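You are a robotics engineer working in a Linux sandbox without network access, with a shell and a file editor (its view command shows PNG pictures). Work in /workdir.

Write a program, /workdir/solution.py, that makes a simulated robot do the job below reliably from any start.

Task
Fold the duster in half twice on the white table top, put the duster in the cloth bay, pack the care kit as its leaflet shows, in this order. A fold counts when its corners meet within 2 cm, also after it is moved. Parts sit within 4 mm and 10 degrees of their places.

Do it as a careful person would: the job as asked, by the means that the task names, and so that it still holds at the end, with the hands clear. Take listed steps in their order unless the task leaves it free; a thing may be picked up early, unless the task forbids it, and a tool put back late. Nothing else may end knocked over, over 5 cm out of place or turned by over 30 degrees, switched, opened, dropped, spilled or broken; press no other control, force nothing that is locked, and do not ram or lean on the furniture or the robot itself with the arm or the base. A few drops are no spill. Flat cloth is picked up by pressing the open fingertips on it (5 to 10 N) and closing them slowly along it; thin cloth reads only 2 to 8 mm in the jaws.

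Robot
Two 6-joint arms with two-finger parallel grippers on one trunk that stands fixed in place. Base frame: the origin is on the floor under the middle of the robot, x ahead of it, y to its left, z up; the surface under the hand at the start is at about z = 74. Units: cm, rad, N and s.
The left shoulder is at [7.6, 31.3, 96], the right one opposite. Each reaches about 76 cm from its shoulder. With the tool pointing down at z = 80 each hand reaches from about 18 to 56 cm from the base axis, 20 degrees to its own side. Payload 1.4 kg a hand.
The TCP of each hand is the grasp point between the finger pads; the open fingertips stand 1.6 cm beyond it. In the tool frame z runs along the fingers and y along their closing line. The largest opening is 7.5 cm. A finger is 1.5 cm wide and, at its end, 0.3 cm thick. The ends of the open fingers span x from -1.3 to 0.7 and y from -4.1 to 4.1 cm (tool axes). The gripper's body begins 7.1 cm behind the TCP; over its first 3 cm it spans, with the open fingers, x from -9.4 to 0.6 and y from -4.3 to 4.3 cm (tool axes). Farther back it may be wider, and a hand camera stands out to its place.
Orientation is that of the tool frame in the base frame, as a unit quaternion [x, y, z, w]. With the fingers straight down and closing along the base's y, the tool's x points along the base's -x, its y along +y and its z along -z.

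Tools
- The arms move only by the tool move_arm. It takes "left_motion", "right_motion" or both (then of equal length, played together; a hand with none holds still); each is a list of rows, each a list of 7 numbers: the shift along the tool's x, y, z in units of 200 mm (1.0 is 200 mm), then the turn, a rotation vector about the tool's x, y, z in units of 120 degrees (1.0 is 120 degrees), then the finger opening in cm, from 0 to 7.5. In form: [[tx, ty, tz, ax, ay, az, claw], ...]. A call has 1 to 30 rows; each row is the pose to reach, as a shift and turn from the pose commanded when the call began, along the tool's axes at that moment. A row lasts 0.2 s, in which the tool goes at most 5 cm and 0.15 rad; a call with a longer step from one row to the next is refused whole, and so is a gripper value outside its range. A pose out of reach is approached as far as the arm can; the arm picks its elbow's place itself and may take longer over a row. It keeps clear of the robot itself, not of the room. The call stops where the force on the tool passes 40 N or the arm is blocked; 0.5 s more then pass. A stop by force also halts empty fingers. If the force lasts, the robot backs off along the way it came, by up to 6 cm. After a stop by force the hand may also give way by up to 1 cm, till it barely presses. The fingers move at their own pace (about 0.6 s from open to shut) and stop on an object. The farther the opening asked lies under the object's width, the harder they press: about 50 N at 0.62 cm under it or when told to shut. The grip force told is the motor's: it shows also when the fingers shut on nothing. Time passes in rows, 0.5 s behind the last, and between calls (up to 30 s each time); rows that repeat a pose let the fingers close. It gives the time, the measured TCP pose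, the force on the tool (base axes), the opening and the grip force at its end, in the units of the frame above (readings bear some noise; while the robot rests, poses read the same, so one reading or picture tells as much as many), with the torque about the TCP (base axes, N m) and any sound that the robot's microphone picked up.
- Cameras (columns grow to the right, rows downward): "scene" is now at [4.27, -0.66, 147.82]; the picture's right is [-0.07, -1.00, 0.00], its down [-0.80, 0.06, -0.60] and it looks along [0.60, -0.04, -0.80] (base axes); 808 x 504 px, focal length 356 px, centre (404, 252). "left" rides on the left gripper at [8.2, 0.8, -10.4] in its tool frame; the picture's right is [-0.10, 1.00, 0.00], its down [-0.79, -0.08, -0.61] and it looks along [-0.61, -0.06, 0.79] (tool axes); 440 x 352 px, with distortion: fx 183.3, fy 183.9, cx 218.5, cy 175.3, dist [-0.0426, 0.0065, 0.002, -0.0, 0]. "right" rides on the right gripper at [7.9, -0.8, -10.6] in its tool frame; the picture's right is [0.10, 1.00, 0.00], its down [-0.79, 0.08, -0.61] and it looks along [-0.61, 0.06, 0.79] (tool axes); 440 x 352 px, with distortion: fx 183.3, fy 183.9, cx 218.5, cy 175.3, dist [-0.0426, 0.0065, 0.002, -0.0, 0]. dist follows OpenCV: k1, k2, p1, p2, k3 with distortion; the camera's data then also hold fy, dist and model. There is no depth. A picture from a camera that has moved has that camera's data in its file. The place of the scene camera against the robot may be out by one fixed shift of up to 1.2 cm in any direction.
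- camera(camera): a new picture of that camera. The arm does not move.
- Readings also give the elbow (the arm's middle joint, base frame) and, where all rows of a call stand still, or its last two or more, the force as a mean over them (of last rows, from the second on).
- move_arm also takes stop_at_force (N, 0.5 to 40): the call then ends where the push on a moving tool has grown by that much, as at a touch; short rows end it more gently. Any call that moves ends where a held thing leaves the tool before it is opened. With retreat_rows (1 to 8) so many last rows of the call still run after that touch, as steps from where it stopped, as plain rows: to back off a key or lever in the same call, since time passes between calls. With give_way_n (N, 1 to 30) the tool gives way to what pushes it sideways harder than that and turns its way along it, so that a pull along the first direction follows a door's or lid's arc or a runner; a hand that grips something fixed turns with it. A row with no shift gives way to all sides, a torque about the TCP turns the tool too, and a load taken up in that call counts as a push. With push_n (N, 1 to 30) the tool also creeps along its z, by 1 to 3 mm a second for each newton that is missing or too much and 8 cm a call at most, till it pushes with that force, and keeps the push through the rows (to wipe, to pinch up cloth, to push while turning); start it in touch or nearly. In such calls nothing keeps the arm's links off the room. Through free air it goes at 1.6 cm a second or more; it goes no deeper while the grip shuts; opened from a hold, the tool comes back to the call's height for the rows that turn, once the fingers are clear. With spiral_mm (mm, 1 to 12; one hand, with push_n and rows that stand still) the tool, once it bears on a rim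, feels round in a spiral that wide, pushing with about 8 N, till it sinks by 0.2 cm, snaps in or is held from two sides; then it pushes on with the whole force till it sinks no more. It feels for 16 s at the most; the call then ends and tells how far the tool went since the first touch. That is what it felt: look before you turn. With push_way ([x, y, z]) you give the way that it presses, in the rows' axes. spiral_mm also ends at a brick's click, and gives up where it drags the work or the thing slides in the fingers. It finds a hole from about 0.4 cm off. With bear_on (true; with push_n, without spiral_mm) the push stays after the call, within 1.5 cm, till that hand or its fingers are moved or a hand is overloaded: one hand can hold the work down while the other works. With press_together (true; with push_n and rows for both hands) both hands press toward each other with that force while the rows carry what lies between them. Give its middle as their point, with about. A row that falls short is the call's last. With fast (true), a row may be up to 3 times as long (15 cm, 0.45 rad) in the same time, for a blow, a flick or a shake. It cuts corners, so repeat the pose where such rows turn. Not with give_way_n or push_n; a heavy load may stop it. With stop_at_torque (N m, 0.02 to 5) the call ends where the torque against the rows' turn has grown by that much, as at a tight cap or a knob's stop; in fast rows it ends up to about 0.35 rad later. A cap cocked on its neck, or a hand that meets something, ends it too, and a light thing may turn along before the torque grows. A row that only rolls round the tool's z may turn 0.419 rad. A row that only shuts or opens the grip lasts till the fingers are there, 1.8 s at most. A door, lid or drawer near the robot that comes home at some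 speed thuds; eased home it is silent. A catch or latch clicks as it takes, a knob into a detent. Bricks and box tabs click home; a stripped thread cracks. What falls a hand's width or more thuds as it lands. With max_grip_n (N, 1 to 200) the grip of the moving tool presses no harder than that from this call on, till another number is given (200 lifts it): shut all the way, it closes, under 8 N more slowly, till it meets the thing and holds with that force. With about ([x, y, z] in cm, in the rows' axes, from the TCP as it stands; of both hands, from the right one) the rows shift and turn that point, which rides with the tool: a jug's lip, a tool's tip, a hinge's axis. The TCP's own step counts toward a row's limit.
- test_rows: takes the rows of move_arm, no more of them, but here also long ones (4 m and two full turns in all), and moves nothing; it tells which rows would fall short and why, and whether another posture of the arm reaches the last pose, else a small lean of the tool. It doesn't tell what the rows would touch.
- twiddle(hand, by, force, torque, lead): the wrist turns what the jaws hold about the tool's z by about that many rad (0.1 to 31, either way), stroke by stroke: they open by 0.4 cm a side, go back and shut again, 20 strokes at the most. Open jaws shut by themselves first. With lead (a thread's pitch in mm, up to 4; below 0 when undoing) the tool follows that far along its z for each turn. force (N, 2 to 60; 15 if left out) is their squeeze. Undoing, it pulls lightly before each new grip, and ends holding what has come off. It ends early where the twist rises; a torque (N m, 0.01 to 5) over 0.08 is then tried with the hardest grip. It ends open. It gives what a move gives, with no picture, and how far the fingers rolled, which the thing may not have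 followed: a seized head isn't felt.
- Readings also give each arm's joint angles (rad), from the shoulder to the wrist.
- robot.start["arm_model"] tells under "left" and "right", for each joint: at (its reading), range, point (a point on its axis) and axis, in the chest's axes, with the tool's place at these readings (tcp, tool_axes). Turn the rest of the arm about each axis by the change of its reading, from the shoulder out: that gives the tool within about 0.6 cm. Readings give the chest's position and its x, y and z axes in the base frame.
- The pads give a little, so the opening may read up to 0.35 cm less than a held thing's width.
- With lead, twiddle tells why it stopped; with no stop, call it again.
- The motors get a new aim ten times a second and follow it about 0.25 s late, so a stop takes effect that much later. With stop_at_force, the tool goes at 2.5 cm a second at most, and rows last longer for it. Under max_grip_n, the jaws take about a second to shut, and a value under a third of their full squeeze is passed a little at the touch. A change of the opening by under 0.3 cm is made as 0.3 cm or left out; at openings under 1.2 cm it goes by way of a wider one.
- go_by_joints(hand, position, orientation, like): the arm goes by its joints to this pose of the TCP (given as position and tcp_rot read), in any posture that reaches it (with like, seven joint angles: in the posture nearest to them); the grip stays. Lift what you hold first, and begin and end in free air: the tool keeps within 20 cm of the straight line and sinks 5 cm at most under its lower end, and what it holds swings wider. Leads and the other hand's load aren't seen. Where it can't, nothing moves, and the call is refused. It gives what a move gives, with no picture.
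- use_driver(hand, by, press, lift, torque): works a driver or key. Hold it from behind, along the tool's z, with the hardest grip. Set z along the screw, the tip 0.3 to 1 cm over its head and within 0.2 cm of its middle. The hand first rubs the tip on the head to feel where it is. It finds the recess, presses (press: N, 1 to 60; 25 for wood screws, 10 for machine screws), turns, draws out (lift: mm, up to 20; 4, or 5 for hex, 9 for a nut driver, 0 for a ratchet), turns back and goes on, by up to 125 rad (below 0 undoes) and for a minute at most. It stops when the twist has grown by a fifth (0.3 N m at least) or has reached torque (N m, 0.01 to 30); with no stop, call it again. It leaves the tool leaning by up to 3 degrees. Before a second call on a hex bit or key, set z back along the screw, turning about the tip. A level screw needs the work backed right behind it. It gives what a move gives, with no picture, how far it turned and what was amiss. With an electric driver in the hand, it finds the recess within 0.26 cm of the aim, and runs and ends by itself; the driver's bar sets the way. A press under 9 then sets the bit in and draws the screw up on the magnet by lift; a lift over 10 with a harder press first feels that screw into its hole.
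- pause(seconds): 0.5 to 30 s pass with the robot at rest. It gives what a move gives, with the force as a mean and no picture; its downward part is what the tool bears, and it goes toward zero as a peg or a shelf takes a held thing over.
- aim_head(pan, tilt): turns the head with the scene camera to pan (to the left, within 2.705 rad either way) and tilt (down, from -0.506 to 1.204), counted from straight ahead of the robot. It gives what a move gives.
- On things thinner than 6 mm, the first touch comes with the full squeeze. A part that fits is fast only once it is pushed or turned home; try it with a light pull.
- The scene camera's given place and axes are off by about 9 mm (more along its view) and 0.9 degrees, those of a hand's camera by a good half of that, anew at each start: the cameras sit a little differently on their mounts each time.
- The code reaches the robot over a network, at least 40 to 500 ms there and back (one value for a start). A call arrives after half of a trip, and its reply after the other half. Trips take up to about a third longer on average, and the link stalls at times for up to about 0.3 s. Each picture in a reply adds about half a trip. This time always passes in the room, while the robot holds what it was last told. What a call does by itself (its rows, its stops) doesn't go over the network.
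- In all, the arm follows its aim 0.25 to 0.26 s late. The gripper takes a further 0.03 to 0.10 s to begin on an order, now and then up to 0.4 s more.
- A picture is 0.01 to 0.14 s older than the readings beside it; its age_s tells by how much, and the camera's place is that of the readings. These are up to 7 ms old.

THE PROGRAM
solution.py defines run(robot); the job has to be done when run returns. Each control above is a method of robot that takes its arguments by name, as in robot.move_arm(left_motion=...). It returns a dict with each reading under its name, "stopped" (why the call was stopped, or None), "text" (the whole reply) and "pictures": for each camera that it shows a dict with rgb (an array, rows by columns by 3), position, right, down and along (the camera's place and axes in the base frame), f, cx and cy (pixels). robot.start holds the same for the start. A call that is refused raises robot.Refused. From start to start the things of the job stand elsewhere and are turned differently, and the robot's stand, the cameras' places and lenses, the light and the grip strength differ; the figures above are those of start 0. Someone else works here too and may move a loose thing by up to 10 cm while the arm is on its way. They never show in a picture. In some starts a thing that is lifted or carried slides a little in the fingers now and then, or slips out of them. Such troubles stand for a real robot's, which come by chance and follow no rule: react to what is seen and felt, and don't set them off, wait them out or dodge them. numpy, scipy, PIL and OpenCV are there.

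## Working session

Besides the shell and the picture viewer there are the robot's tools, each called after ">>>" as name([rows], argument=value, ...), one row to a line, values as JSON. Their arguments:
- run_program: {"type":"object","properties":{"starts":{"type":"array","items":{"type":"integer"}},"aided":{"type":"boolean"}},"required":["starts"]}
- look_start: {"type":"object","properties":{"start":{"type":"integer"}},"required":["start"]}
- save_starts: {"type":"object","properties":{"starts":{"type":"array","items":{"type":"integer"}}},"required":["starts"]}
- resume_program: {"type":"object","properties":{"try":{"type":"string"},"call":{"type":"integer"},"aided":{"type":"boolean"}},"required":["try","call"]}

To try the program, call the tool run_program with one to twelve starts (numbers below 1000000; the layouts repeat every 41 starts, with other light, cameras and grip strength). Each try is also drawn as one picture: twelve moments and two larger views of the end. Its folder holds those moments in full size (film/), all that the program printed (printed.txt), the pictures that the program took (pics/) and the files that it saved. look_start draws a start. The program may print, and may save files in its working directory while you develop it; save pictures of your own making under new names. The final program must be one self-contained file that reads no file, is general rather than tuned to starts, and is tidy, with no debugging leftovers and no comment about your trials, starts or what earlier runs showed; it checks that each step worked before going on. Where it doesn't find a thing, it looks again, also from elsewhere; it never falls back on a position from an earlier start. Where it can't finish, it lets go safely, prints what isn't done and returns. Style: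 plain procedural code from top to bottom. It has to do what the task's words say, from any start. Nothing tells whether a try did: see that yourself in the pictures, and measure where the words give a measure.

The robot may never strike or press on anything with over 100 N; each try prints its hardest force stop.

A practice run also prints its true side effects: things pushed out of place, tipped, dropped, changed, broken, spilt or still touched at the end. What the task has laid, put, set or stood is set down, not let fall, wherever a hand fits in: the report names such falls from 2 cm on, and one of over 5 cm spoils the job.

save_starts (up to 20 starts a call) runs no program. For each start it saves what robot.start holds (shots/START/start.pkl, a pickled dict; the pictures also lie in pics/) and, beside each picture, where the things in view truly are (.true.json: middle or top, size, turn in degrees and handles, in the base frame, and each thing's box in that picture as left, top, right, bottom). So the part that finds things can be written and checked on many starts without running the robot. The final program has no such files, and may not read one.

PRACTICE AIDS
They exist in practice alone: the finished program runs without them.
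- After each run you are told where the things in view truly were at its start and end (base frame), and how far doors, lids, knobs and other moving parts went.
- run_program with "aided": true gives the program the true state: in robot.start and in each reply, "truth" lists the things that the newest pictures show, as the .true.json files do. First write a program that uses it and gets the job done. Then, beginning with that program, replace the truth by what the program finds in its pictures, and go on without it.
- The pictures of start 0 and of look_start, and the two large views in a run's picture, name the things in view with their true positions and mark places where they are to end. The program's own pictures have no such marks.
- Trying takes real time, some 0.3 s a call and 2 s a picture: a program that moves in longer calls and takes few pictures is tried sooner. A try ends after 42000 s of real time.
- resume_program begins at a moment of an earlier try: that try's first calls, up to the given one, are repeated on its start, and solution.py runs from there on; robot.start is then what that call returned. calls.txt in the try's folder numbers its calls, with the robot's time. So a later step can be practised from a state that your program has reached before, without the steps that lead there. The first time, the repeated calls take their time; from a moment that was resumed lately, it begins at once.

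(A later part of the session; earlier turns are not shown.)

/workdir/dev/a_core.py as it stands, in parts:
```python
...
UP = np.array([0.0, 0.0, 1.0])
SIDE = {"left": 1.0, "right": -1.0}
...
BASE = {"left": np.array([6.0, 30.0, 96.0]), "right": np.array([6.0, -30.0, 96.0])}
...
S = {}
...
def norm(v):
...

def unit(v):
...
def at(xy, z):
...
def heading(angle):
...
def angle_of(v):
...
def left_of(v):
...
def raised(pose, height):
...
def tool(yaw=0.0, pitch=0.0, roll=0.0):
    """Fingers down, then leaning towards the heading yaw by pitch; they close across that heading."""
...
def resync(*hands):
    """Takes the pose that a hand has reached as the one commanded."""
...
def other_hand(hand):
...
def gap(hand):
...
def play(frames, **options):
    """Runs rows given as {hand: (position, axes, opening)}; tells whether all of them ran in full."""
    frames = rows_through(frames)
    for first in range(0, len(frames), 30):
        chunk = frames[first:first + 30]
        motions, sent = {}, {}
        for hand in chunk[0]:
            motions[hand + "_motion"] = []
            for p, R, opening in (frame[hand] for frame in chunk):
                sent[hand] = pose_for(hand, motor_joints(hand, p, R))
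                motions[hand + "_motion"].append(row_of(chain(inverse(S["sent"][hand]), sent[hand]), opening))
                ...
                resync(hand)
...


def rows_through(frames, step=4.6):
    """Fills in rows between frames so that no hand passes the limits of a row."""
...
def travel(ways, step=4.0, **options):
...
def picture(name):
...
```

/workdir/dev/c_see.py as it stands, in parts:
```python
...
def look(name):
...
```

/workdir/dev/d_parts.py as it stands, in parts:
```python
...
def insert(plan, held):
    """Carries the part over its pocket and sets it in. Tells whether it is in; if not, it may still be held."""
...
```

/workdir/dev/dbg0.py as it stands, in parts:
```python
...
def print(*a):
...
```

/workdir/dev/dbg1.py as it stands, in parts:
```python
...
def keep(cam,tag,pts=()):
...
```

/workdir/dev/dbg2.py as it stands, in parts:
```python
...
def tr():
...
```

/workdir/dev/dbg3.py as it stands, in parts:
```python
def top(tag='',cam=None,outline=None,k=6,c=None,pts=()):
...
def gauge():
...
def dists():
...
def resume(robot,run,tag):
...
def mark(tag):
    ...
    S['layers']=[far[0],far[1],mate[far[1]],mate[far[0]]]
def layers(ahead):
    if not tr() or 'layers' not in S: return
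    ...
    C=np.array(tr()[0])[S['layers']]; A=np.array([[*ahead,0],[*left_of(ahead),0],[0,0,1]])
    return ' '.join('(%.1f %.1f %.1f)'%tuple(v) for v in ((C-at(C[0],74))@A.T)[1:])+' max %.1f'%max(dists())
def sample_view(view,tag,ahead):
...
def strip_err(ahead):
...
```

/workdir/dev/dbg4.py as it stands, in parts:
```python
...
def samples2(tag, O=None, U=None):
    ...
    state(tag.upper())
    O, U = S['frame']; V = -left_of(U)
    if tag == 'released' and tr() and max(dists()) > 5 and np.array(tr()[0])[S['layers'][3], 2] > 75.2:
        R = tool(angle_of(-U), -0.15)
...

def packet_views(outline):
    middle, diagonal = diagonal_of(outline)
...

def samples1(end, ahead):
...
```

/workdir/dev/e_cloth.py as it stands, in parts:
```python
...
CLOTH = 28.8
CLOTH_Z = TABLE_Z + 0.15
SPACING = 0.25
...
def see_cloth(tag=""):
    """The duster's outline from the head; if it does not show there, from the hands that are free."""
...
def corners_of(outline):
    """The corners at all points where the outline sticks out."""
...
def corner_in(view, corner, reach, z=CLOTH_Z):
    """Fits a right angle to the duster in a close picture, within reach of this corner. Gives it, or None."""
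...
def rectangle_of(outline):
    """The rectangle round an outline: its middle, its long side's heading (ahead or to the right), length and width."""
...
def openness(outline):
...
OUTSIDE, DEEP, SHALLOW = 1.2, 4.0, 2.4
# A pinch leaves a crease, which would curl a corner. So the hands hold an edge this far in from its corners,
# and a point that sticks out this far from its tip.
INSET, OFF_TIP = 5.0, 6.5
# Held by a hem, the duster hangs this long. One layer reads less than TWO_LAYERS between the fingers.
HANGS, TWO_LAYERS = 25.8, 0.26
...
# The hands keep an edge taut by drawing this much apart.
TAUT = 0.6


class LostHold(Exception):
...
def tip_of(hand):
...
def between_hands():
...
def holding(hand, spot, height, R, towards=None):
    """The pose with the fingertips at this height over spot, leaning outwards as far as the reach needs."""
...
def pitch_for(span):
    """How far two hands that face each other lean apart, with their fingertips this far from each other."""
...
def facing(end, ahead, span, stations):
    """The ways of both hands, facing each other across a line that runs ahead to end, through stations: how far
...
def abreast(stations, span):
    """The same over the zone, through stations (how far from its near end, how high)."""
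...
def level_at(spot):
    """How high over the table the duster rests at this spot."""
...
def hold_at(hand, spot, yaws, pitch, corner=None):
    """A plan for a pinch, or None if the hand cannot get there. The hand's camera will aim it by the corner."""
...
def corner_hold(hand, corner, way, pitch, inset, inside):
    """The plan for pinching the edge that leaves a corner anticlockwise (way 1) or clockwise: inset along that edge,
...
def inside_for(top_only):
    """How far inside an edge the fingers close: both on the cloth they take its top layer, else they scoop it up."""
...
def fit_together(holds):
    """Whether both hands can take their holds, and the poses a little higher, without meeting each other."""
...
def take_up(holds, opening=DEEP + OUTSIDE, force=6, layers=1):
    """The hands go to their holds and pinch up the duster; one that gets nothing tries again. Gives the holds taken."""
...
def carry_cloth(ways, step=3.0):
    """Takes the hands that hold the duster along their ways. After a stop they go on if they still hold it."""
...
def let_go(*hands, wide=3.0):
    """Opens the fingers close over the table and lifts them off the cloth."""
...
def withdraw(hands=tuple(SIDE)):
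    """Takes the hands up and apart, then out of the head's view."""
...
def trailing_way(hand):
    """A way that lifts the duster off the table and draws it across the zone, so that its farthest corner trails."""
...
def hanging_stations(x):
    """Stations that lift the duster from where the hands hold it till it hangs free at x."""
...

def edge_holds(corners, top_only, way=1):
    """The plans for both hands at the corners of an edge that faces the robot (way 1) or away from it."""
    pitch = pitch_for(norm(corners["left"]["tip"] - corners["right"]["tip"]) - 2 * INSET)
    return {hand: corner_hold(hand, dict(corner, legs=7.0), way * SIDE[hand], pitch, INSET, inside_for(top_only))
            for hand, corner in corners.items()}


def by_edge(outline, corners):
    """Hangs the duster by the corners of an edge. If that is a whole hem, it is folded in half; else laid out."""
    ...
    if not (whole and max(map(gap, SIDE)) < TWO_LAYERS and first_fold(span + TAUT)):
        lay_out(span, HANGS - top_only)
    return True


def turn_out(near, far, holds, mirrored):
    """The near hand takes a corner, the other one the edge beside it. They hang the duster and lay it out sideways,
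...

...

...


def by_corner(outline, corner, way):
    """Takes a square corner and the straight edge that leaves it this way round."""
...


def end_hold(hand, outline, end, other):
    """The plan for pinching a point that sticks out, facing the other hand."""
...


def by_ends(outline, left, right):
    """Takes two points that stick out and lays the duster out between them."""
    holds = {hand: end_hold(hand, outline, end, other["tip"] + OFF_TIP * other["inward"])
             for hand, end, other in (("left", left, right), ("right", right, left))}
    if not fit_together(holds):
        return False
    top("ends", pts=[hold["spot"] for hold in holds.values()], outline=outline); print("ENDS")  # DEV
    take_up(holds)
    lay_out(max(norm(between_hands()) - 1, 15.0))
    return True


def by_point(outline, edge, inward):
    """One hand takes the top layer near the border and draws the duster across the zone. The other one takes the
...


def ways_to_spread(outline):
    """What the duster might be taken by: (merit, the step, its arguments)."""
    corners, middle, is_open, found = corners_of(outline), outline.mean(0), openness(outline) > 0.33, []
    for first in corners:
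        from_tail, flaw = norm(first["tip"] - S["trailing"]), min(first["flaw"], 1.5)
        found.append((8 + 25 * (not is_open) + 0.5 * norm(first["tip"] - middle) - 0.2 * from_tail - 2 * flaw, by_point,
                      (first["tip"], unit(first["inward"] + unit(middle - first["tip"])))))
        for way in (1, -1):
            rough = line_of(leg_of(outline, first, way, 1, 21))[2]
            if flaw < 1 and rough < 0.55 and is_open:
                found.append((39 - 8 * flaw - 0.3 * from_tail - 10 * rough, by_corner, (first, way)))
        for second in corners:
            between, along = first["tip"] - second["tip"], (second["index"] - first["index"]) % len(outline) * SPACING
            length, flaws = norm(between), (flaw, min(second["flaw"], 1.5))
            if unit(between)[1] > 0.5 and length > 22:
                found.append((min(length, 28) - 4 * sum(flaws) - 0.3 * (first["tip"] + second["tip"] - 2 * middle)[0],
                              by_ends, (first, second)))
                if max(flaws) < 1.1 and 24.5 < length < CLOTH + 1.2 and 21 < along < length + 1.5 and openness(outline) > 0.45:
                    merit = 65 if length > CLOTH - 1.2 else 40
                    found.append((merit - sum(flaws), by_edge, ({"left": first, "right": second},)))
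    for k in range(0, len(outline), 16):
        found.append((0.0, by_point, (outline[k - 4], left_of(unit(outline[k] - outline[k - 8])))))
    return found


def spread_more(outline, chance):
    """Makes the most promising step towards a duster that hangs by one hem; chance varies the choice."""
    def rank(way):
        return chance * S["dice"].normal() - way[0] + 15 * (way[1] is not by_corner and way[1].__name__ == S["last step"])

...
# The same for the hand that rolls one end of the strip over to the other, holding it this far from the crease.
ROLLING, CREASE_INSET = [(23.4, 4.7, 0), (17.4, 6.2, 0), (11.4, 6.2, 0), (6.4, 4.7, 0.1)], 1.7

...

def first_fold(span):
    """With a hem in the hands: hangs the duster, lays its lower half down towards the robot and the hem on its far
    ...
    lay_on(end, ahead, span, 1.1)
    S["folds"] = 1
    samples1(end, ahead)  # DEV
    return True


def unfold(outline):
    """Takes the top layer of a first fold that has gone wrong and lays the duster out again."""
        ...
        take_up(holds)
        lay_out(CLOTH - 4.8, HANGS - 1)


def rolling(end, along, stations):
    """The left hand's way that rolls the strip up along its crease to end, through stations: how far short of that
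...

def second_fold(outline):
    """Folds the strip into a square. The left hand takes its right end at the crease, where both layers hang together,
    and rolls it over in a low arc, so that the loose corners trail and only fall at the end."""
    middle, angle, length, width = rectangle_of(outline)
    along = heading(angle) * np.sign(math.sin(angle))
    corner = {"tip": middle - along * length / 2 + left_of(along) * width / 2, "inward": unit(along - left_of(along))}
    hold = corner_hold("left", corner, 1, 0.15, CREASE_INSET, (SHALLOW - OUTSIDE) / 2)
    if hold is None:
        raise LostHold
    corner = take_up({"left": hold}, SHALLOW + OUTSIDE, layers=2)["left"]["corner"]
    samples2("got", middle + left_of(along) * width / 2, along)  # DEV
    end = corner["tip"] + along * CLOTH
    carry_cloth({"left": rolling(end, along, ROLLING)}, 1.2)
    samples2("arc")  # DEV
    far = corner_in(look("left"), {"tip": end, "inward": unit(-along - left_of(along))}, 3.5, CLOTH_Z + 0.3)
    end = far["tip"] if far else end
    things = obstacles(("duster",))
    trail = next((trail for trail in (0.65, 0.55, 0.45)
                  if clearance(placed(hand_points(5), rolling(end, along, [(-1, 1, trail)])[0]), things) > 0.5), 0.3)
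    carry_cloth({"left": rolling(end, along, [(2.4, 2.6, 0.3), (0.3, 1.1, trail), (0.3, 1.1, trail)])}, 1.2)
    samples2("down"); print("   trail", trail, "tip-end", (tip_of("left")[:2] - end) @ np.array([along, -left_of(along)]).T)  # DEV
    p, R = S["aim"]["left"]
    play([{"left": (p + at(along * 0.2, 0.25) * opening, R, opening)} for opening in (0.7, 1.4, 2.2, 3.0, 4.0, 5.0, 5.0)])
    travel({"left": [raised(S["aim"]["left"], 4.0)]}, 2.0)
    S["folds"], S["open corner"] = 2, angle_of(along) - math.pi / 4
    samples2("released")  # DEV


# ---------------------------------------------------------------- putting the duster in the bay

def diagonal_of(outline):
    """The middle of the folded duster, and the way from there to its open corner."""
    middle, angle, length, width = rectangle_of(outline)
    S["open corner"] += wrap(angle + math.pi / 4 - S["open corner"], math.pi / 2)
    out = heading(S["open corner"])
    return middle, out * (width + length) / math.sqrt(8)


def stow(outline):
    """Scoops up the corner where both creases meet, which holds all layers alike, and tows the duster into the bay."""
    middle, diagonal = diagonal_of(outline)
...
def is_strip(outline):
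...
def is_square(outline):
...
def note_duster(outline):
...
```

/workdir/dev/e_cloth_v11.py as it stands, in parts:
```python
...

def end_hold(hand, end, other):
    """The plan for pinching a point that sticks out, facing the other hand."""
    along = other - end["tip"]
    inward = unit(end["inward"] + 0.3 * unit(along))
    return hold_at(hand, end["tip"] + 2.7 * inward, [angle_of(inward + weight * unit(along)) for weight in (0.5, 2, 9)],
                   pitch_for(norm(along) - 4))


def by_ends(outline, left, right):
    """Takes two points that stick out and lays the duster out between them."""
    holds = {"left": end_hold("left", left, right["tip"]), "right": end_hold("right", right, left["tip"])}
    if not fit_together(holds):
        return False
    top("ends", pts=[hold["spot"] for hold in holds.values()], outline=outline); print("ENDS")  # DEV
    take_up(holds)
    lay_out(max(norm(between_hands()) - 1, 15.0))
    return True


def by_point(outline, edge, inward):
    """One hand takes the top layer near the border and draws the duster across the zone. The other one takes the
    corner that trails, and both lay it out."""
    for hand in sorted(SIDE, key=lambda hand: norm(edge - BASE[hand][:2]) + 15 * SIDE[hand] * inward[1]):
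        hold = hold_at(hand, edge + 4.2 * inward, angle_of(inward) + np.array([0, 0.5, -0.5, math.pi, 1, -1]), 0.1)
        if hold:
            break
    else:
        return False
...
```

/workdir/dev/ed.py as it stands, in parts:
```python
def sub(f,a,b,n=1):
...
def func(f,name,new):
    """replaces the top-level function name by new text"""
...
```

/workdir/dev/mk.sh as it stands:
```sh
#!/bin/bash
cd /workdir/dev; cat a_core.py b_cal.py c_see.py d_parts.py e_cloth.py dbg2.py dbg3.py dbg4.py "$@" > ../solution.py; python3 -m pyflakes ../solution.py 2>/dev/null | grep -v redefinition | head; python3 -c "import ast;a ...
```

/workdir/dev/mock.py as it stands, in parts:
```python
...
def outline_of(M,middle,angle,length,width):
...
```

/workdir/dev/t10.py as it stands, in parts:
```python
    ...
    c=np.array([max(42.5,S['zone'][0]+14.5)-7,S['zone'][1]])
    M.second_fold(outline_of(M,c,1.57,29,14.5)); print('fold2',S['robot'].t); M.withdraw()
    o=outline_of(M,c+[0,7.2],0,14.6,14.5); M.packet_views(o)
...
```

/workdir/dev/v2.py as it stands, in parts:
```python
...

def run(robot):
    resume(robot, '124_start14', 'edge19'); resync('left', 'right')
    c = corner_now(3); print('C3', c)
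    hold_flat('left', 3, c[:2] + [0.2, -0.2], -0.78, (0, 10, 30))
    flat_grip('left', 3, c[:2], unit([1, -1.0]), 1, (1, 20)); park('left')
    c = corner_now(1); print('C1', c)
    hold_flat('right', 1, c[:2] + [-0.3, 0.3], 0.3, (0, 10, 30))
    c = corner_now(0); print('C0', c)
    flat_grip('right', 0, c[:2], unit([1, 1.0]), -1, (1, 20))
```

```bash
cd /workdir/dev; grep -n "def closing" -A14 e_cloth_v10.py; grep -hE "pinch (left|right)" ../runs/124_start{15,5,8,2}/log.txt | cut -c1-140 | awk 'NR%3==0' | head -40; grep -h -B3 -A0 "edge 2" ../runs/082_*/log.txt | grep pinch | cut -c1-140 | head -20; grep -n "INSET" e_cloth_v9.py | head
```

```text
295:def closing(hand, inward, openings):
296-    """The hand's poses while its fingers close, the one on the inward side keeping its place."""
297-    p, R = S["aim"][hand]
298-    inner = R[:, 1] * np.sign(R[:2, 1] @ inward) / 2 * S.get("share", 0)
299-    return [(p + inner * (openings[0] - now) - UP * 0.04 * (k + 1), R, float(now)) for k, now in enumerate(openings)]
300-
301-
302-def pinch(holds, opening, force):
303-    """Pinches up the cloth as planned and lifts it a little."""
304-    poses = {hand: hold["pose"] for hand, hold in holds.items()}
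305-    if not play(rows_through([{hand: (*raised(pose, up), opening) for hand, pose in poses.items()} for up in (3.0, 1.2, 0.8)], 3.0)):
306-        raise LostHold
307-    behind = {hand: np.clip(S["aim"][hand][0] - S["pose"][hand][0], -0.8, 0.8) for hand in poses}
308-    play([{hand: (p + behind[hand] * [1, 1, 0.5] + UP * 0.5, R, opening) for hand, (p, R) in poses.items()}] * 2)
309-    bear_evenly(poses, opening, force)
 267.9    pinch left [50.7  5.5] down [-0.08  0.18  0.34] got [0.29 0.2  0.35] gap 0.22 21.6 (3, array([-2.6,  1.7]))
 346.7    pinch right [ 55.44 -15.63] down [-0.08  0.02  0.06] got [-0.    0.58  0.11] gap 0.24 59.1 (1, array([-1. , -3.4]))
 449.4    pinch left [35.96 12.96] down [-0.16  0.18 -0.28] got [ 1.1  -0.36 -0.23] gap 0.18 59.1 (2, array([-1.1,  2.1]))
 533.6    pinch right [ 31.53 -15.95] down [-0.11 -0.17  0.01] got [0.99 0.27 0.01] gap 0.2 48.6 (0, array([-0.9, -2.3]))
 680.6    pinch left [30.3  10.31] down [-0.17  0.16 -0.3 ] got [ 0.92 -0.32 -0.29] gap 0.18 20.4 (3, array([-2. ,  1.3]))
 764.1    pinch left [31.74  5.41] down [ 0.03  0.21 -0.12] got [ 0.02  0.16 -0.13] gap 0.2 31.8 (3, array([9.9, 4.4]))
 889.4    pinch left [37.35 -0.78] down [-0.1   0.18 -0.1 ] got [ 0.74 -0.68 -0.01] gap 0.27 56.5 (1, array([-1.3, -1.7]))
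 201.8    pinch right [41.75 -8.68] down [ 0.08 -0.18  0.27] got [ 0.1  -0.02  0.28] gap 0.14 53.9 (1, array([ 0.5, -2.5]))
 311.6    pinch left [44.69  3.41] down [-0.09  0.14  0.18] got [ 0.84 -0.32  0.2 ] gap 0.17 53.4 (3, array([1.3, 2.8]))
 391.0    pinch right [45.76 -8.59] down [-0.24 -0.16  0.25] got [-0.19 -0.21  0.28] gap 0.27 53.8 (0, array([-5. ,  3.8]))
 492.8    pinch left [27.95 13.28] down [-0.07  0.15  0.05] got [0.37 0.14 0.12] gap 0.24 10.0 (1, array([-1.5, -0.1]))
 551.7    pinch right [ 29.4  -14.22] down [-0.04 -0.09  0.16] got [0.83 0.08 0.2 ] gap 0.2 54.4 (3, array([-0.8, -2.3]))
 706.4    pinch left [30.01 10.31] down [-0.1   0.13  0.07] got [ 0.93 -0.2   0.11] gap 0.21 33.9 (2, array([-1.5,  2.1]))
 809.6    pinch right [ 29.4 -14.5] down [-0.08 -0.06  0.14] got [1.18 0.2  0.16] gap 0.2 53.8 (0, array([-1.7, -2.3]))
 228.9    pinch left [50.72  2.62] down [-0.03  0.06  0.09] got [0.57 0.03 0.18] gap 0.33 9.0 (3, array([-1.7,  3.5]))
 319.6    pinch right [ 50.76 -15.69] down [-0.4  -0.11 -0.25] got [-0.4   0.16 -0.29] gap 0.18 58.8 (1, array([ 5.2, -4.1]))
 424.5    pinch left [34.2   7.66] down [-0.08  0.11  0.  ] got [0.65 0.3  0.06] gap 0.2 58.9 (2, array([-1.1,  1.6]))
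 495.4    pinch right [ 38.  -14.1] down [-0.12 -0.12 -0.34] got [ 0.88  0.35 -0.17] gap 0.18 59.2 (0, array([-0.4, -1.4]))
 599.0    pinch left [32.05  9.66] down [-0.06  0.09  0.01] got [ 0.91 -0.21  0.04] gap 0.18 39.9 (3, array([-1.1,  1.8]))
 686.4    pinch right [ 32.03 -13.58] down [-0.06 -0.14 -0.32] got [ 1.11  0.3  -0.32] gap 0.2 37.5 (1, array([ 0.4, -0.1]))
 790.8    pinch left [33.06 10.33] down [-0.09  0.17  0.  ] got [ 1.02 -0.37  0.05] gap 0.2 45.3 (2, array([-1.1,  2.8]))
 840.7    pinch right [ 32.25 -14.11] down [ 0.01 -0.13 -0.37] got [ 1.07  0.29 -0.32] gap 0.22 30.3 (0, array([-1., -2.]))
 151.9    pinch left [46.89  1.73] down [0.02 0.17 0.33] got [0.21 0.13 0.32] gap 0.43 5.8 (3, array([-0.9,  2.6]))
 264.6    pinch right [37.94 -4.94] down [-0.1  -0.07  0.02] got [0.02 0.43 0.03] gap 0.76 46.9 (3, array([-0.3,  1.7]))
 395.1    pinch left [38.1  -1.23] down [-0.08  0.14  0.21] got [ 0.46 -0.26  0.19] gap 0.2 42.2 (2, array([ 2.4, -0.3]))
 440.6    pinch right [54.93 -6.01] down [-0.14 -0.05  0.05] got [0.19 0.51 0.07] gap 0.2 36.5 (2, array([-0.6,  2.1]))
 523.6    pinch left [30.81 12.07] down [-0.01  0.13  0.08] got [ 0.9  -0.43  0.13] gap 0.2 35.4 (0, array([-2. ,  1.1]))
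 606.4    pinch right [ 36.74 -15.73] down [ 0.03 -0.07 -0.04] got [ 1.28  0.29 -0.01] gap 0.18 33.0 (2, array([-0.7, -2.4]))
 686.5    pinch left [42.85  8.86] down [0.06 0.01 0.13] got [ 0.75 -0.47  0.14] gap 0.21 15.9 (1, array([2.2, 1.4]))
 730.4    pinch right [ 32.76 -13.47] down [-0.09 -0.09 -0.05] got [1.   0.13 0.01] gap 0.2 53.6 (3, array([ 1.1, -0.3]))
 837.5    pinch left [35.01 11.7 ] down [0.04 0.11 0.09] got [ 1.92 -0.46  0.13] gap 0.2 23.1 (2, array([-1.8,  2.2]))
 380.0    pinch left [31.02  3.81] down [-0.11  0.21  0.15] got [ 0.7  -0.06  0.18] gap 0.2 (0, array([-2.5, -0. ]))
 380.0    pinch right [ 42.6  -17.77] down [-0.01 -0.05 -0.05] got [ 0.98  0.26 -0.01] gap 0.17 (1, array([ 0.7, -1.7]))
 432.2    pinch left [29.77  9.05] down [-0.07  0.16  0.11] got [ 0.82 -0.25  0.13] gap 0.2 (3, array([-1.3,  1.3]))
 432.2    pinch right [ 30.19 -17.38] down [-0.03 -0.1   0.05] got [1.2  0.23 0.05] gap 0.2 (2, array([-0.9, -1.4]))
 599.5    pinch left [38.09  8.57] down [0.13 0.1  0.39] got [ 1.15 -0.63  0.39] gap 0.16 (3, array([-0.1,  2.1]))
 599.5    pinch right [ 29.93 -13.43] down [0.22 0.42 0.08] got [-0.38  0.56 -0.  ] gap 0.18 (0, array([-0.2,  0.1]))
 779.6    pinch left [41.38 17.49] down [0.01 0.49 0.29] got [ 1.01 -0.2   0.33] gap 0.2 (2, array([0.2, 2.3]))
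 779.6    pinch right [33.17 -5.57] down [-0.04 -0.19 -0.05] got [ 0.54 -0.2  -0.04] gap 0.2 (3, array([-1.7, -0.2]))
 898.9    pinch left [30.02  8.7 ] down [ 0.01 -0.01  0.34] got [ 0.66 -0.3   0.38] gap 0.16 (2, array([-0.7,  1.1]))
 898.9    pinch right [ 34.2  -16.67] down [ 0.03 -0.01 -0.07] got [ 1.24  0.38 -0.07] gap 0.18 (3, array([ 0.5, -0.1]))
 950.5    pinch left [30.54  9.1 ] down [-0.07  0.16  0.34] got [ 0.66 -0.11  0.37] gap 0.2 (1, array([-0.9,  1.1]))
 950.5    pinch right [ 31.87 -16.97] down [-0.21 -0.12 -0.11] got [ 0.7   0.02 -0.09] gap 0.18 (0, array([-1.2, -1.1]))
 269.7    pinch left [39.71  9.22] down [-0.04  0.17 -0.25] got [ 0.46 -0.16 -0.24] gap 0.17 (3, array([0.2, 1.3]))
 269.7    pinch right [ 29.6 -11.3] down [-0.09 -0.1  -0.07] got [ 0.58 -0.14 -0.03] gap 0.24 (0, array([-0.7,  2.7]))
 320.2    pinch left [31.42  8.22] down [ 0.01  0.12 -0.18] got [ 0.9  -0.32 -0.14] gap 0.21 (2, array([-0.8,  1.1]))
 320.2    pinch right [ 30.55 -17.64] down [-0.11 -0.13 -0.08] got [ 0.89  0.13 -0.05] gap 0.17 (1, array([-1.4, -1.6]))
 455.8    pinch left [31.93 12.26] down [-0.01  0.07 -0.18] got [ 1.16 -0.27 -0.15] gap 0.17 (2, array([-1.3,  1.4]))
 455.8    pinch right [ 30.57 -14.19] down [-0.12 -0.19 -0.07] got [ 0.97  0.16 -0.07] gap 0.17 (1, array([-1.4, -1.2]))
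 539.0    pinch left [32.05 11.56] down [-0.07  0.16 -0.18] got [ 1.04 -0.27 -0.14] gap 0.17 (3, array([-0.3,  0.8]))
 539.0    pinch right [ 29.39 -14.19] down [-0.11 -0.09 -0.09] got [ 0.83  0.11 -0.03] gap 0.17 (0, array([-2.2, -1.1]))
133:INSET, SAFE_INSET = 1.4, 2.1
457:    holds = edge_holds(corners, SAFE_INSET if top_only else INSET, top_only)
499:    at_corner = corner_hold(near, corner, way, 0.3, SAFE_INSET, openness(outline) < 0.6)
675:    holds = edge_holds(end_corners(middle + ahead * width / 2, ahead, length), SAFE_INSET, True, -1)
708:    holds = edge_holds(end_corners(middle - heading(angle) * length / 2, -heading(angle), width), SAFE_INSET, False)
```

```bash
cd /workdir/dev; cp e_cloth.py e_cloth_v12.py
python3 - <<'E'
from ed import *
f='e_cloth.py'
sub(f,'''# A pinch leaves a crease, which would curl a corner. So the hands hold an edge this far in from its corners,
# and a point that sticks out this far from its tip.
INSET, OFF_TIP = 5.0, 6.5''','''# The hands scoop an edge this far in from its corners, and pinch a corner this far from its tip.
INSET, OFF_TIP = 1.5, 2.7''')
func(f,'lay_out','''
def shake(hands, reach):
    """Shakes out the hanging duster."""
    start = {hand: S["aim"][hand] for hand in hands}
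    hanging("before", hands)  # DEV
    play([{hand: (p + reach * jolt * np.array([1.0, 0, 0.6]), R, 0.0) for hand, (p, R) in start.items()}
          for jolt in [1, 0] * 5 + [0.5] + [0] * 6], fast=True)
    hanging("after", hands)  # DEV


def lay_out(span, length=None):
    """Lifts the duster by both hands and lays it down going away from the robot, so that its lower end trails.
    If it is not known how it hangs, the hands first draw it taut."""
    carry_cloth(abreast(hanging_stations(2), span))
    while span - norm(between_hands()) < 1.2 and span < 40 and not length:
        span += 2.5
        carry_cloth(abreast([(2, HANGS + 4)], span))
    if not length:
        span = norm(between_hands())
        length = HANGS - 6 * (span > 31)
        carry_cloth(abreast([(2, HANGS + 4)], span))
    print("taut at", round(norm(between_hands()), 1), gap("left"), gap("right"))  # DEV
    shake(SIDE, SHAKE)
    # The lower end first only grazes the table, so that it trails and does not tuck under.
    graze = [(max(21.0 - S["zone"][0], -7), length + 0.8)] * 4 + [(5, length - 0.9), (9, length - 3)]
    carry_cloth(abreast(graze + [(length + 3, 2.2)], span), 2.0)
    S["trailing"] = S["zone"]
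''')
sub(f,'TAUT = 0.6\n','TAUT = 0.6\nSHAKE = 6.0\n')
func(f,'edge_holds','''
def edge_holds(corners, top_only, way=1):
    """The plans for both hands at the corners of an edge that faces the robot (way 1) or away from it."""
    inset = INSET + 0.8 * top_only
    pitch = pitch_for(norm(corners["left"]["tip"] - corners["right"]["tip"]) - 2 * inset)
    return {hand: corner_hold(hand, corner, way * SIDE[hand], pitch, inset, inside_for(top_only))
            for hand, corner in corners.items()}
''')
sub(f,'''        lay_out(span, HANGS - top_only)
    return True''','''        lay_out(span, HANGS - top_only)
        let_go(*SIDE)
    return True''')
func(f,'turn_out','')
func(f,'by_corner','')
func(f,'end_hold','''
def end_hold(hand, end, other):
    """The plan for pinching a point that sticks out, facing the other hand's point."""
    along = other - end["tip"]
    inward = unit(end["inward"] + 0.3 * unit(along) * (end["flaw"] > 1))
    return hold_at(hand, end["tip"] + OFF_TIP * inward, [angle_of(inward + weight * unit(along)) for weight in (0.3, 2, 9)],
                   pitch_for(norm(along) - 4))


def by_apex(hand):
    """With the duster laid out between two points: this hand lets go and takes the corner that trails, which is a
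    neighbour of the other hand's corner. Then both lay the duster out by that hem."""
    other = other_hand(hand)
    let_go(hand)
    withdraw([hand])
    held, outline = tip_of(other)[:2], see_cloth("apex")
    apexes = [corner for corner in corners_of(outline) if corner["flaw"] < 1.6 and 18 < norm(held - corner["tip"]) < 30
              and min((held - corner["tip"]) * [1, -SIDE[hand]]) > 7]
    hold = apexes and end_hold(hand, min(apexes, key=lambda corner: corner["tip"][0] + 3 * corner["flaw"]), held)
    if hold:
        print("APEX", hold["spot"])  # DEV
        take_up({hand: hold})
        lay_out(max(norm(between_hands()) - 1, 15.0))
        let_go(hand, other)
    else:
        let_go(other)
''')
func(f,'by_ends','''
def by_ends(outline, left, right):
    """Takes two points that stick out and lays the duster out between them."""
    holds = {"left": end_hold("left", left, right["tip"]), "right": end_hold("right", right, left["tip"])}
    if not fit_together(holds):
        return False
    top("ends", pts=[hold["spot"] for hold in holds.values()], outline=outline); print("ENDS")  # DEV
    take_up(holds)
    lay_out(max(norm(between_hands()) - 1, 15.0))
    let_go(*SIDE)
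    return True
''')
func(f,'by_point','''
def by_point(outline, spot, inward):
    """One hand takes the top layer near the border and draws the duster across the zone. The other one takes the
    corner that trails, and both lay it out."""
    for hand in sorted(SIDE, key=lambda hand: norm(spot - BASE[hand][:2]) + 15 * SIDE[hand] * inward[1]):
        hold = hold_at(hand, spot, angle_of(inward) + np.array([0, 0.5, -0.5, math.pi, 1, -1]), 0.1)
        if hold:
            break
    else:
        return False
    top("trail", pts=[hold["spot"]], outline=outline); print("TRAIL")  # DEV
    take_up({hand: hold}, 4.6)
    way = trailing_way(hand)
    carry_cloth({hand: way[:4]}, 3.5)
    shake([hand], SHAKE)
    carry_cloth({hand: way[4:]}, 3.5)
    other, held = other_hand(hand), tip_of(hand)[:2]
    tail = max(corners_of(see_cloth("tail")), key=lambda end: norm(end["tip"] - held), default=None)
    hold = tail and norm(tail["tip"] - held) > 18 and end_hold(other, tail, held)
    if hold and gap(hand) < 0.45:
        take_up({other: hold})
        lay_out(max(norm(between_hands()) - 1, 15.0))
        by_apex(hand if gap(other) < 0.3 else other)
    else:
        let_go(hand)
        S["trailing"] = tail["tip"] if tail else S["zone"]
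    return True
''')
func(f,'ways_to_spread','''
def ways_to_spread(outline):
    """What the duster might be taken by: (merit, the step, its arguments)."""
    corners, middle, found = corners_of(outline), outline.mean(0), []
    for first in corners:
        from_tail, flaw = norm(first["tip"] - S["trailing"]), min(first["flaw"], 1.5)
        is_clean = flaw < 1 and from_tail < 12
        inward = unit(first["inward"] + unit(middle - first["tip"]) * (not is_clean))
        found.append((12 + 25 * (openness(outline) < 0.56) + 0.5 * norm(first["tip"] - middle) - 0.2 * from_tail - 2 * flaw,
                      by_point, (first["tip"] + inward * (OFF_TIP if is_clean else 4.2), inward)))
        for second in corners:
            between, along = first["tip"] - second["tip"], (second["index"] - first["index"]) % len(outline) * SPACING
            length, flaws = norm(between), (flaw, min(second["flaw"], 1.5))
            if unit(between)[1] > 0.5 and length > 17:
                found.append((min(length, 28) - 4 * sum(flaws) - 0.3 * (first["tip"] + second["tip"] - 2 * middle)[0],
                              by_ends, (first, second)))
                if max(flaws) < 1.1 and 24.5 < length < CLOTH + 1.2 and 21 < along < length + 1.5 and openness(outline) > 0.45:
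                    merit = 65 if length > CLOTH - 1.2 else 40
                    found.append((merit - sum(flaws), by_edge, ({"left": first, "right": second},)))
    for k in range(0, len(outline), 16):
        inward = left_of(unit(outline[k] - outline[k - 8]))
        found.append((0.0, by_point, (outline[k - 4] + 4.2 * inward, inward)))
    return found
''')
sub(f,'''        return chance * S["dice"].normal() - way[0] + 15 * (way[1] is not by_corner and way[1].__name__ == S["last step"])''',
'''        return chance * S["dice"].normal() - way[0] + 15 * (way[1] is not by_point and way[1].__name__ == S["last step"])''')
sub(f,'''        lay_out(CLOTH - 4.8, HANGS - 1)
''','''        lay_out(CLOTH - 4.8, HANGS - 1)
        let_go(*SIDE)
''')
sub(f,'''def first_fold(span):''','''def pat(corners, yaws):
    """A pinch leaves a corner curled. The shut fingertips brush these corners outwards and hold them flat."""
    def poses(inside, height):
        return {hand: holding(hand, corner["tip"] + inside * corner["inward"], levels[hand] + height, tool(yaws[hand]))
                for hand, corner in corners.items()}

    def run_through(stations, step):
        play(rows_through([{hand: (*pose, 0.0) for hand, pose in poses(*station).items()} for station in stations], step))

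    levels = {hand: level_at(corner["tip"]) for hand, corner in corners.items()}
    S["grip"].update({hand: 0.0 for hand in corners})
    travel({hand: [pose] for hand, pose in poses(5.5, 4.0).items()})
    run_through([(5.5, 1.2)] + [(5.5, -0.4)] * 3, 1.0)
    levels = {hand: tip_of(hand)[2] - S["felt table"][hand] for hand in corners}
    print("   pat levels", levels, [S["last"][hand + "_ft_force"] for hand in corners])  # DEV
    run_through([(5.5, 0.7), (5.5, 0.6), (0.8, 0.45)], 0.7)
    patted("swept", corners)  # DEV
    run_through([(0.8, -0.6)] * 15, 1.0)
    patted("held", corners)  # DEV
    run_through([(0.8, 1.0), (1.5, 4.0)], 1.5)
    patted("free", corners)  # DEV


def first_fold(span):''')
sub(f,'''    S["folds"] = 1
    samples1(end, ahead)  # DEV
''','''    S["folds"] = 1
    for hand in SIDE: keep(look(hand), "laid" + hand)  # DEV
    print("LAID", strip_err(ahead))  # DEV
    pat(far, {hand: -0.5 * side for hand, side in SIDE.items()})
    samples1(end, ahead)  # DEV
''')
func(f,'second_fold','''
def second_fold(outline):
    """Folds the strip into a square. The left hand takes its right end at the crease, where both layers hang together,
    and rolls it over in a low arc, so that the loose corners fall on the right side."""
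    middle, angle, length, width = rectangle_of(outline)
    along = heading(angle) * np.sign(math.sin(angle))
    corner = {"tip": middle - along * length / 2 + left_of(along) * width / 2, "inward": unit(along - left_of(along))}
    hold = corner_hold("left", corner, 1, 0.15, CREASE_INSET, (SHALLOW - OUTSIDE) / 2)
    if hold is None:
        raise LostHold
    corner = take_up({"left": hold}, SHALLOW + OUTSIDE, layers=2)["left"]["corner"]
    samples2("got", middle + left_of(along) * width / 2, along)  # DEV
    end = corner["tip"] + along * CLOTH
    carry_cloth({"left": rolling(end, along, ROLLING)}, 1.2)
    samples2("arc")  # DEV
    far = corner_in(look("left"), {"tip": end, "inward": unit(-along - left_of(along))}, 3.5, CLOTH_Z + 0.3)
    end = far["tip"] if far else end
    carry_cloth({"left": rolling(end, along, [(2.4, 2.6, 0.3), (0.3, 1.1, 0.45), (0.3, 1.1, 0.45)])}, 1.2)
    samples2("down"); print("   tip-end", (tip_of("left")[:2] - end) @ np.array([along, -left_of(along)]).T)  # DEV
    p, R = S["aim"]["left"]
    play([{"left": (p + at(along * 0.2, 0.25) * opening, R, opening)} for opening in (0.7, 1.4, 2.2, 3.0, 4.0, 5.0, 5.0)])
    travel({"left": [raised(S["aim"]["left"], 4.0)]}, 2.0)
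    S["folds"], S["open corner"] = 2, angle_of(along) - math.pi / 4
    samples2("released")  # DEV
    return end, along


def square_up(end, along):
    """Hangs the folded duster by its first crease, which runs along to end, so that the loose layers fall straight,
    and lays it down again with them trailing."""
    corners = {"left": {"tip": end, "inward": unit(-along - left_of(along))},
               "right": {"tip": end - along * CLOTH / 2, "inward": unit(along - left_of(along))}}
    depth = S.get("depth", 4.4)
    holds = {hand: corner_hold(hand, corner, SIDE[hand], pitch_for(10.5), 1.7, (depth - OUTSIDE) / 2)
             for hand, corner in corners.items()}
    if not all(holds.values()):
        raise LostHold
    take_up(holds, depth + OUTSIDE, 7, 4)
    samples3("got")  # DEV
    span, here = norm(between_hands()), (tip_of("left") + tip_of("right"))[:2] / 2
    end = np.array([max(42.0, S["zone"][0] + 15), S["zone"][1] + 2])
    carry_cloth(facing(here, -left_of(along), span, [(-4, 10), (-8, 17)]), 2.0)
    carry_cloth(facing(end, heading(0), span, [(0, 17)]), 2.0)
    samples3("hung")  # DEV
    shake(SIDE, 3.0)
    samples3("shaken")  # DEV
    carry_cloth(facing(end, heading(0), span, [(-8, 14)] + [(-8, 13)] * 2 + [(3, 10), (6.5, 7.5), (11.5, 2.2), (12.5, 0.9), (12.5, 0.9)]), 1.2)
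    samples3("laid")  # DEV
    start = dict(S["aim"])
    play([{hand: (p + [-0.4 * opening, 0, 0.05 * opening], R, opening) for hand, (p, R) in start.items()}
          for opening in np.arange(1.2, 6, 0.6)])
    travel({hand: [raised(S["aim"][hand], 5.0)] for hand in SIDE}, 2.0)
    S["open corner"] = math.pi / 4
    samples3("free")  # DEV
''')
sub(f,'ROLLING, CREASE_INSET = [(23.4, 4.7, 0), (17.4, 6.2, 0), (11.4, 6.2, 0), (6.4, 4.7, 0.1)], 1.7','ROLLING, CREASE_INSET = [(23.4, 4.5, 0), (17.4, 5.7, 0), (11.4, 5.5, 0.1), (6.4, 4.2, 0.25)], 1.9')
sub('a_core.py','''    frames = rows_through(frames)
    for first''','''    frames = rows_through(frames, 14.0 if options.get("fast") else 4.6)
    for first''')
s=open('dbg4.py').read()
i=s.index("    O, U = S['frame']; V = -left_of(U)\n    if tag == 'released'"); j=s.index("def packet_views")
s=s[:i]+"\n"+s[j:]
s+='''

def hanging(tag, hands):
    keep(picture('scene'), 'hang' + tag)
    if tr():
        C = np.array(tr()[0]) + at(gauge(), 0)
        print('HANG', tag, len(hands), 'below', (tip_of(list(hands)[0])[2] - C[:, 2]).round(1), dists())

def patted(tag, corners):
    for hand in corners:
        keep(look(hand), 'pat' + tag + hand)
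        print('   pat', tag, hand, tip_of(hand) - at(corners[hand]['tip'], 74), S['last'][hand + '_ft_force'],
              tr() and [(np.array(c) + at(gauge() - corners[hand]['tip'], -74)).round(1).tolist() for c in tr()[0] if norm(c[:2] - corners[hand]['tip']) < 9])

def samples3(tag):
    for hand in SIDE: keep(look(hand), 'sq' + tag + hand)
    print('SQ', tag, layers(heading(0)), gap('left'), gap('right'), tip_of('left'), tip_of('right'), tr() and tr()[0][S['layers'][0]])
'''
open('dbg4.py','w').write(s)
open('w1.py','w').write('''
def run(robot):
    resume(robot, '124_start14', 'edge19'); resync('left', 'right')
    outline = see_cloth('loop'); S['last step'] = ''
    spread_more(outline, 0); withdraw()
    outline = see_cloth('loop'); note_duster(outline); is_strip(outline); mark('half')
    S['rolled'] = second_fold(outline); withdraw(); note_duster(see_cloth('loop')); mark('rolled')
    square_up(*S['rolled']); withdraw(); outline = see_cloth('loop'); is_square(outline); mark('square')
''')
E
sed -i 's/^def layers(ahead):$/def layers(ahead):/' dbg3.py; python3 - <<'E'
import sys; sys.path.insert(0,'/workdir/dev')
from ed import *
sub('dbg3.py',"((C-at(C[0],74))@A.T)[1:])","((C-C[0])@A.T)[1:])")
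sub('m0.py',"                second_fold(outline)\n","                square_up(*second_fold(outline))\n")
sub('t10.py',"M.second_fold(outline_of(M,c,1.57,29,14.5));","M.square_up(*M.second_fold(outline_of(M,c,1.57,29,14.5)));")
sub('mock.py',"<=5 and","<=(15 if k.get('fast') else 5) and")
E
./mk.sh m0.py w1.py; python3 t10.py 2>&1 | tail -30
```

```text
table [51, -12]
fold1 1 51.6
fold2 122.00000000000003
stow 180.20000000000005
table [66, 3]
fold1 1 51.4
LIMIT right [51.8 -0.2 94.1] [ 2.07  0.91 -0.31  0.11  1.08  1.07] ['<module>', 'square_up', 'shake']
LIMIT right [51.8 -0.2 94.1] [ 2.07  0.91 -0.31  0.11  1.08  1.07] ['<module>', 'square_up', 'shake']
LIMIT right [51.8 -0.2 94.1] [ 2.07  0.91 -0.31  0.11  1.08  1.07] ['<module>', 'square_up', 'shake']
LIMIT right [51.8 -0.2 94.1] [ 2.07  0.91 -0.31  0.11  1.08  1.07] ['<module>', 'square_up', 'shake']
LIMIT right [51.8 -0.2 94.1] [ 2.07  0.91 -0.31  0.11  1.08  1.07] ['<module>', 'square_up', 'shake']
fold2 121.60000000000002
stow 180.00000000000003
table [46, -17]
fold1 1 51.6
fold2 122.00000000000003
stow 180.40000000000006
table [66, -17]
fold1 1 50.800000000000004
fold2 121.00000000000003
stow 180.20000000000005
```

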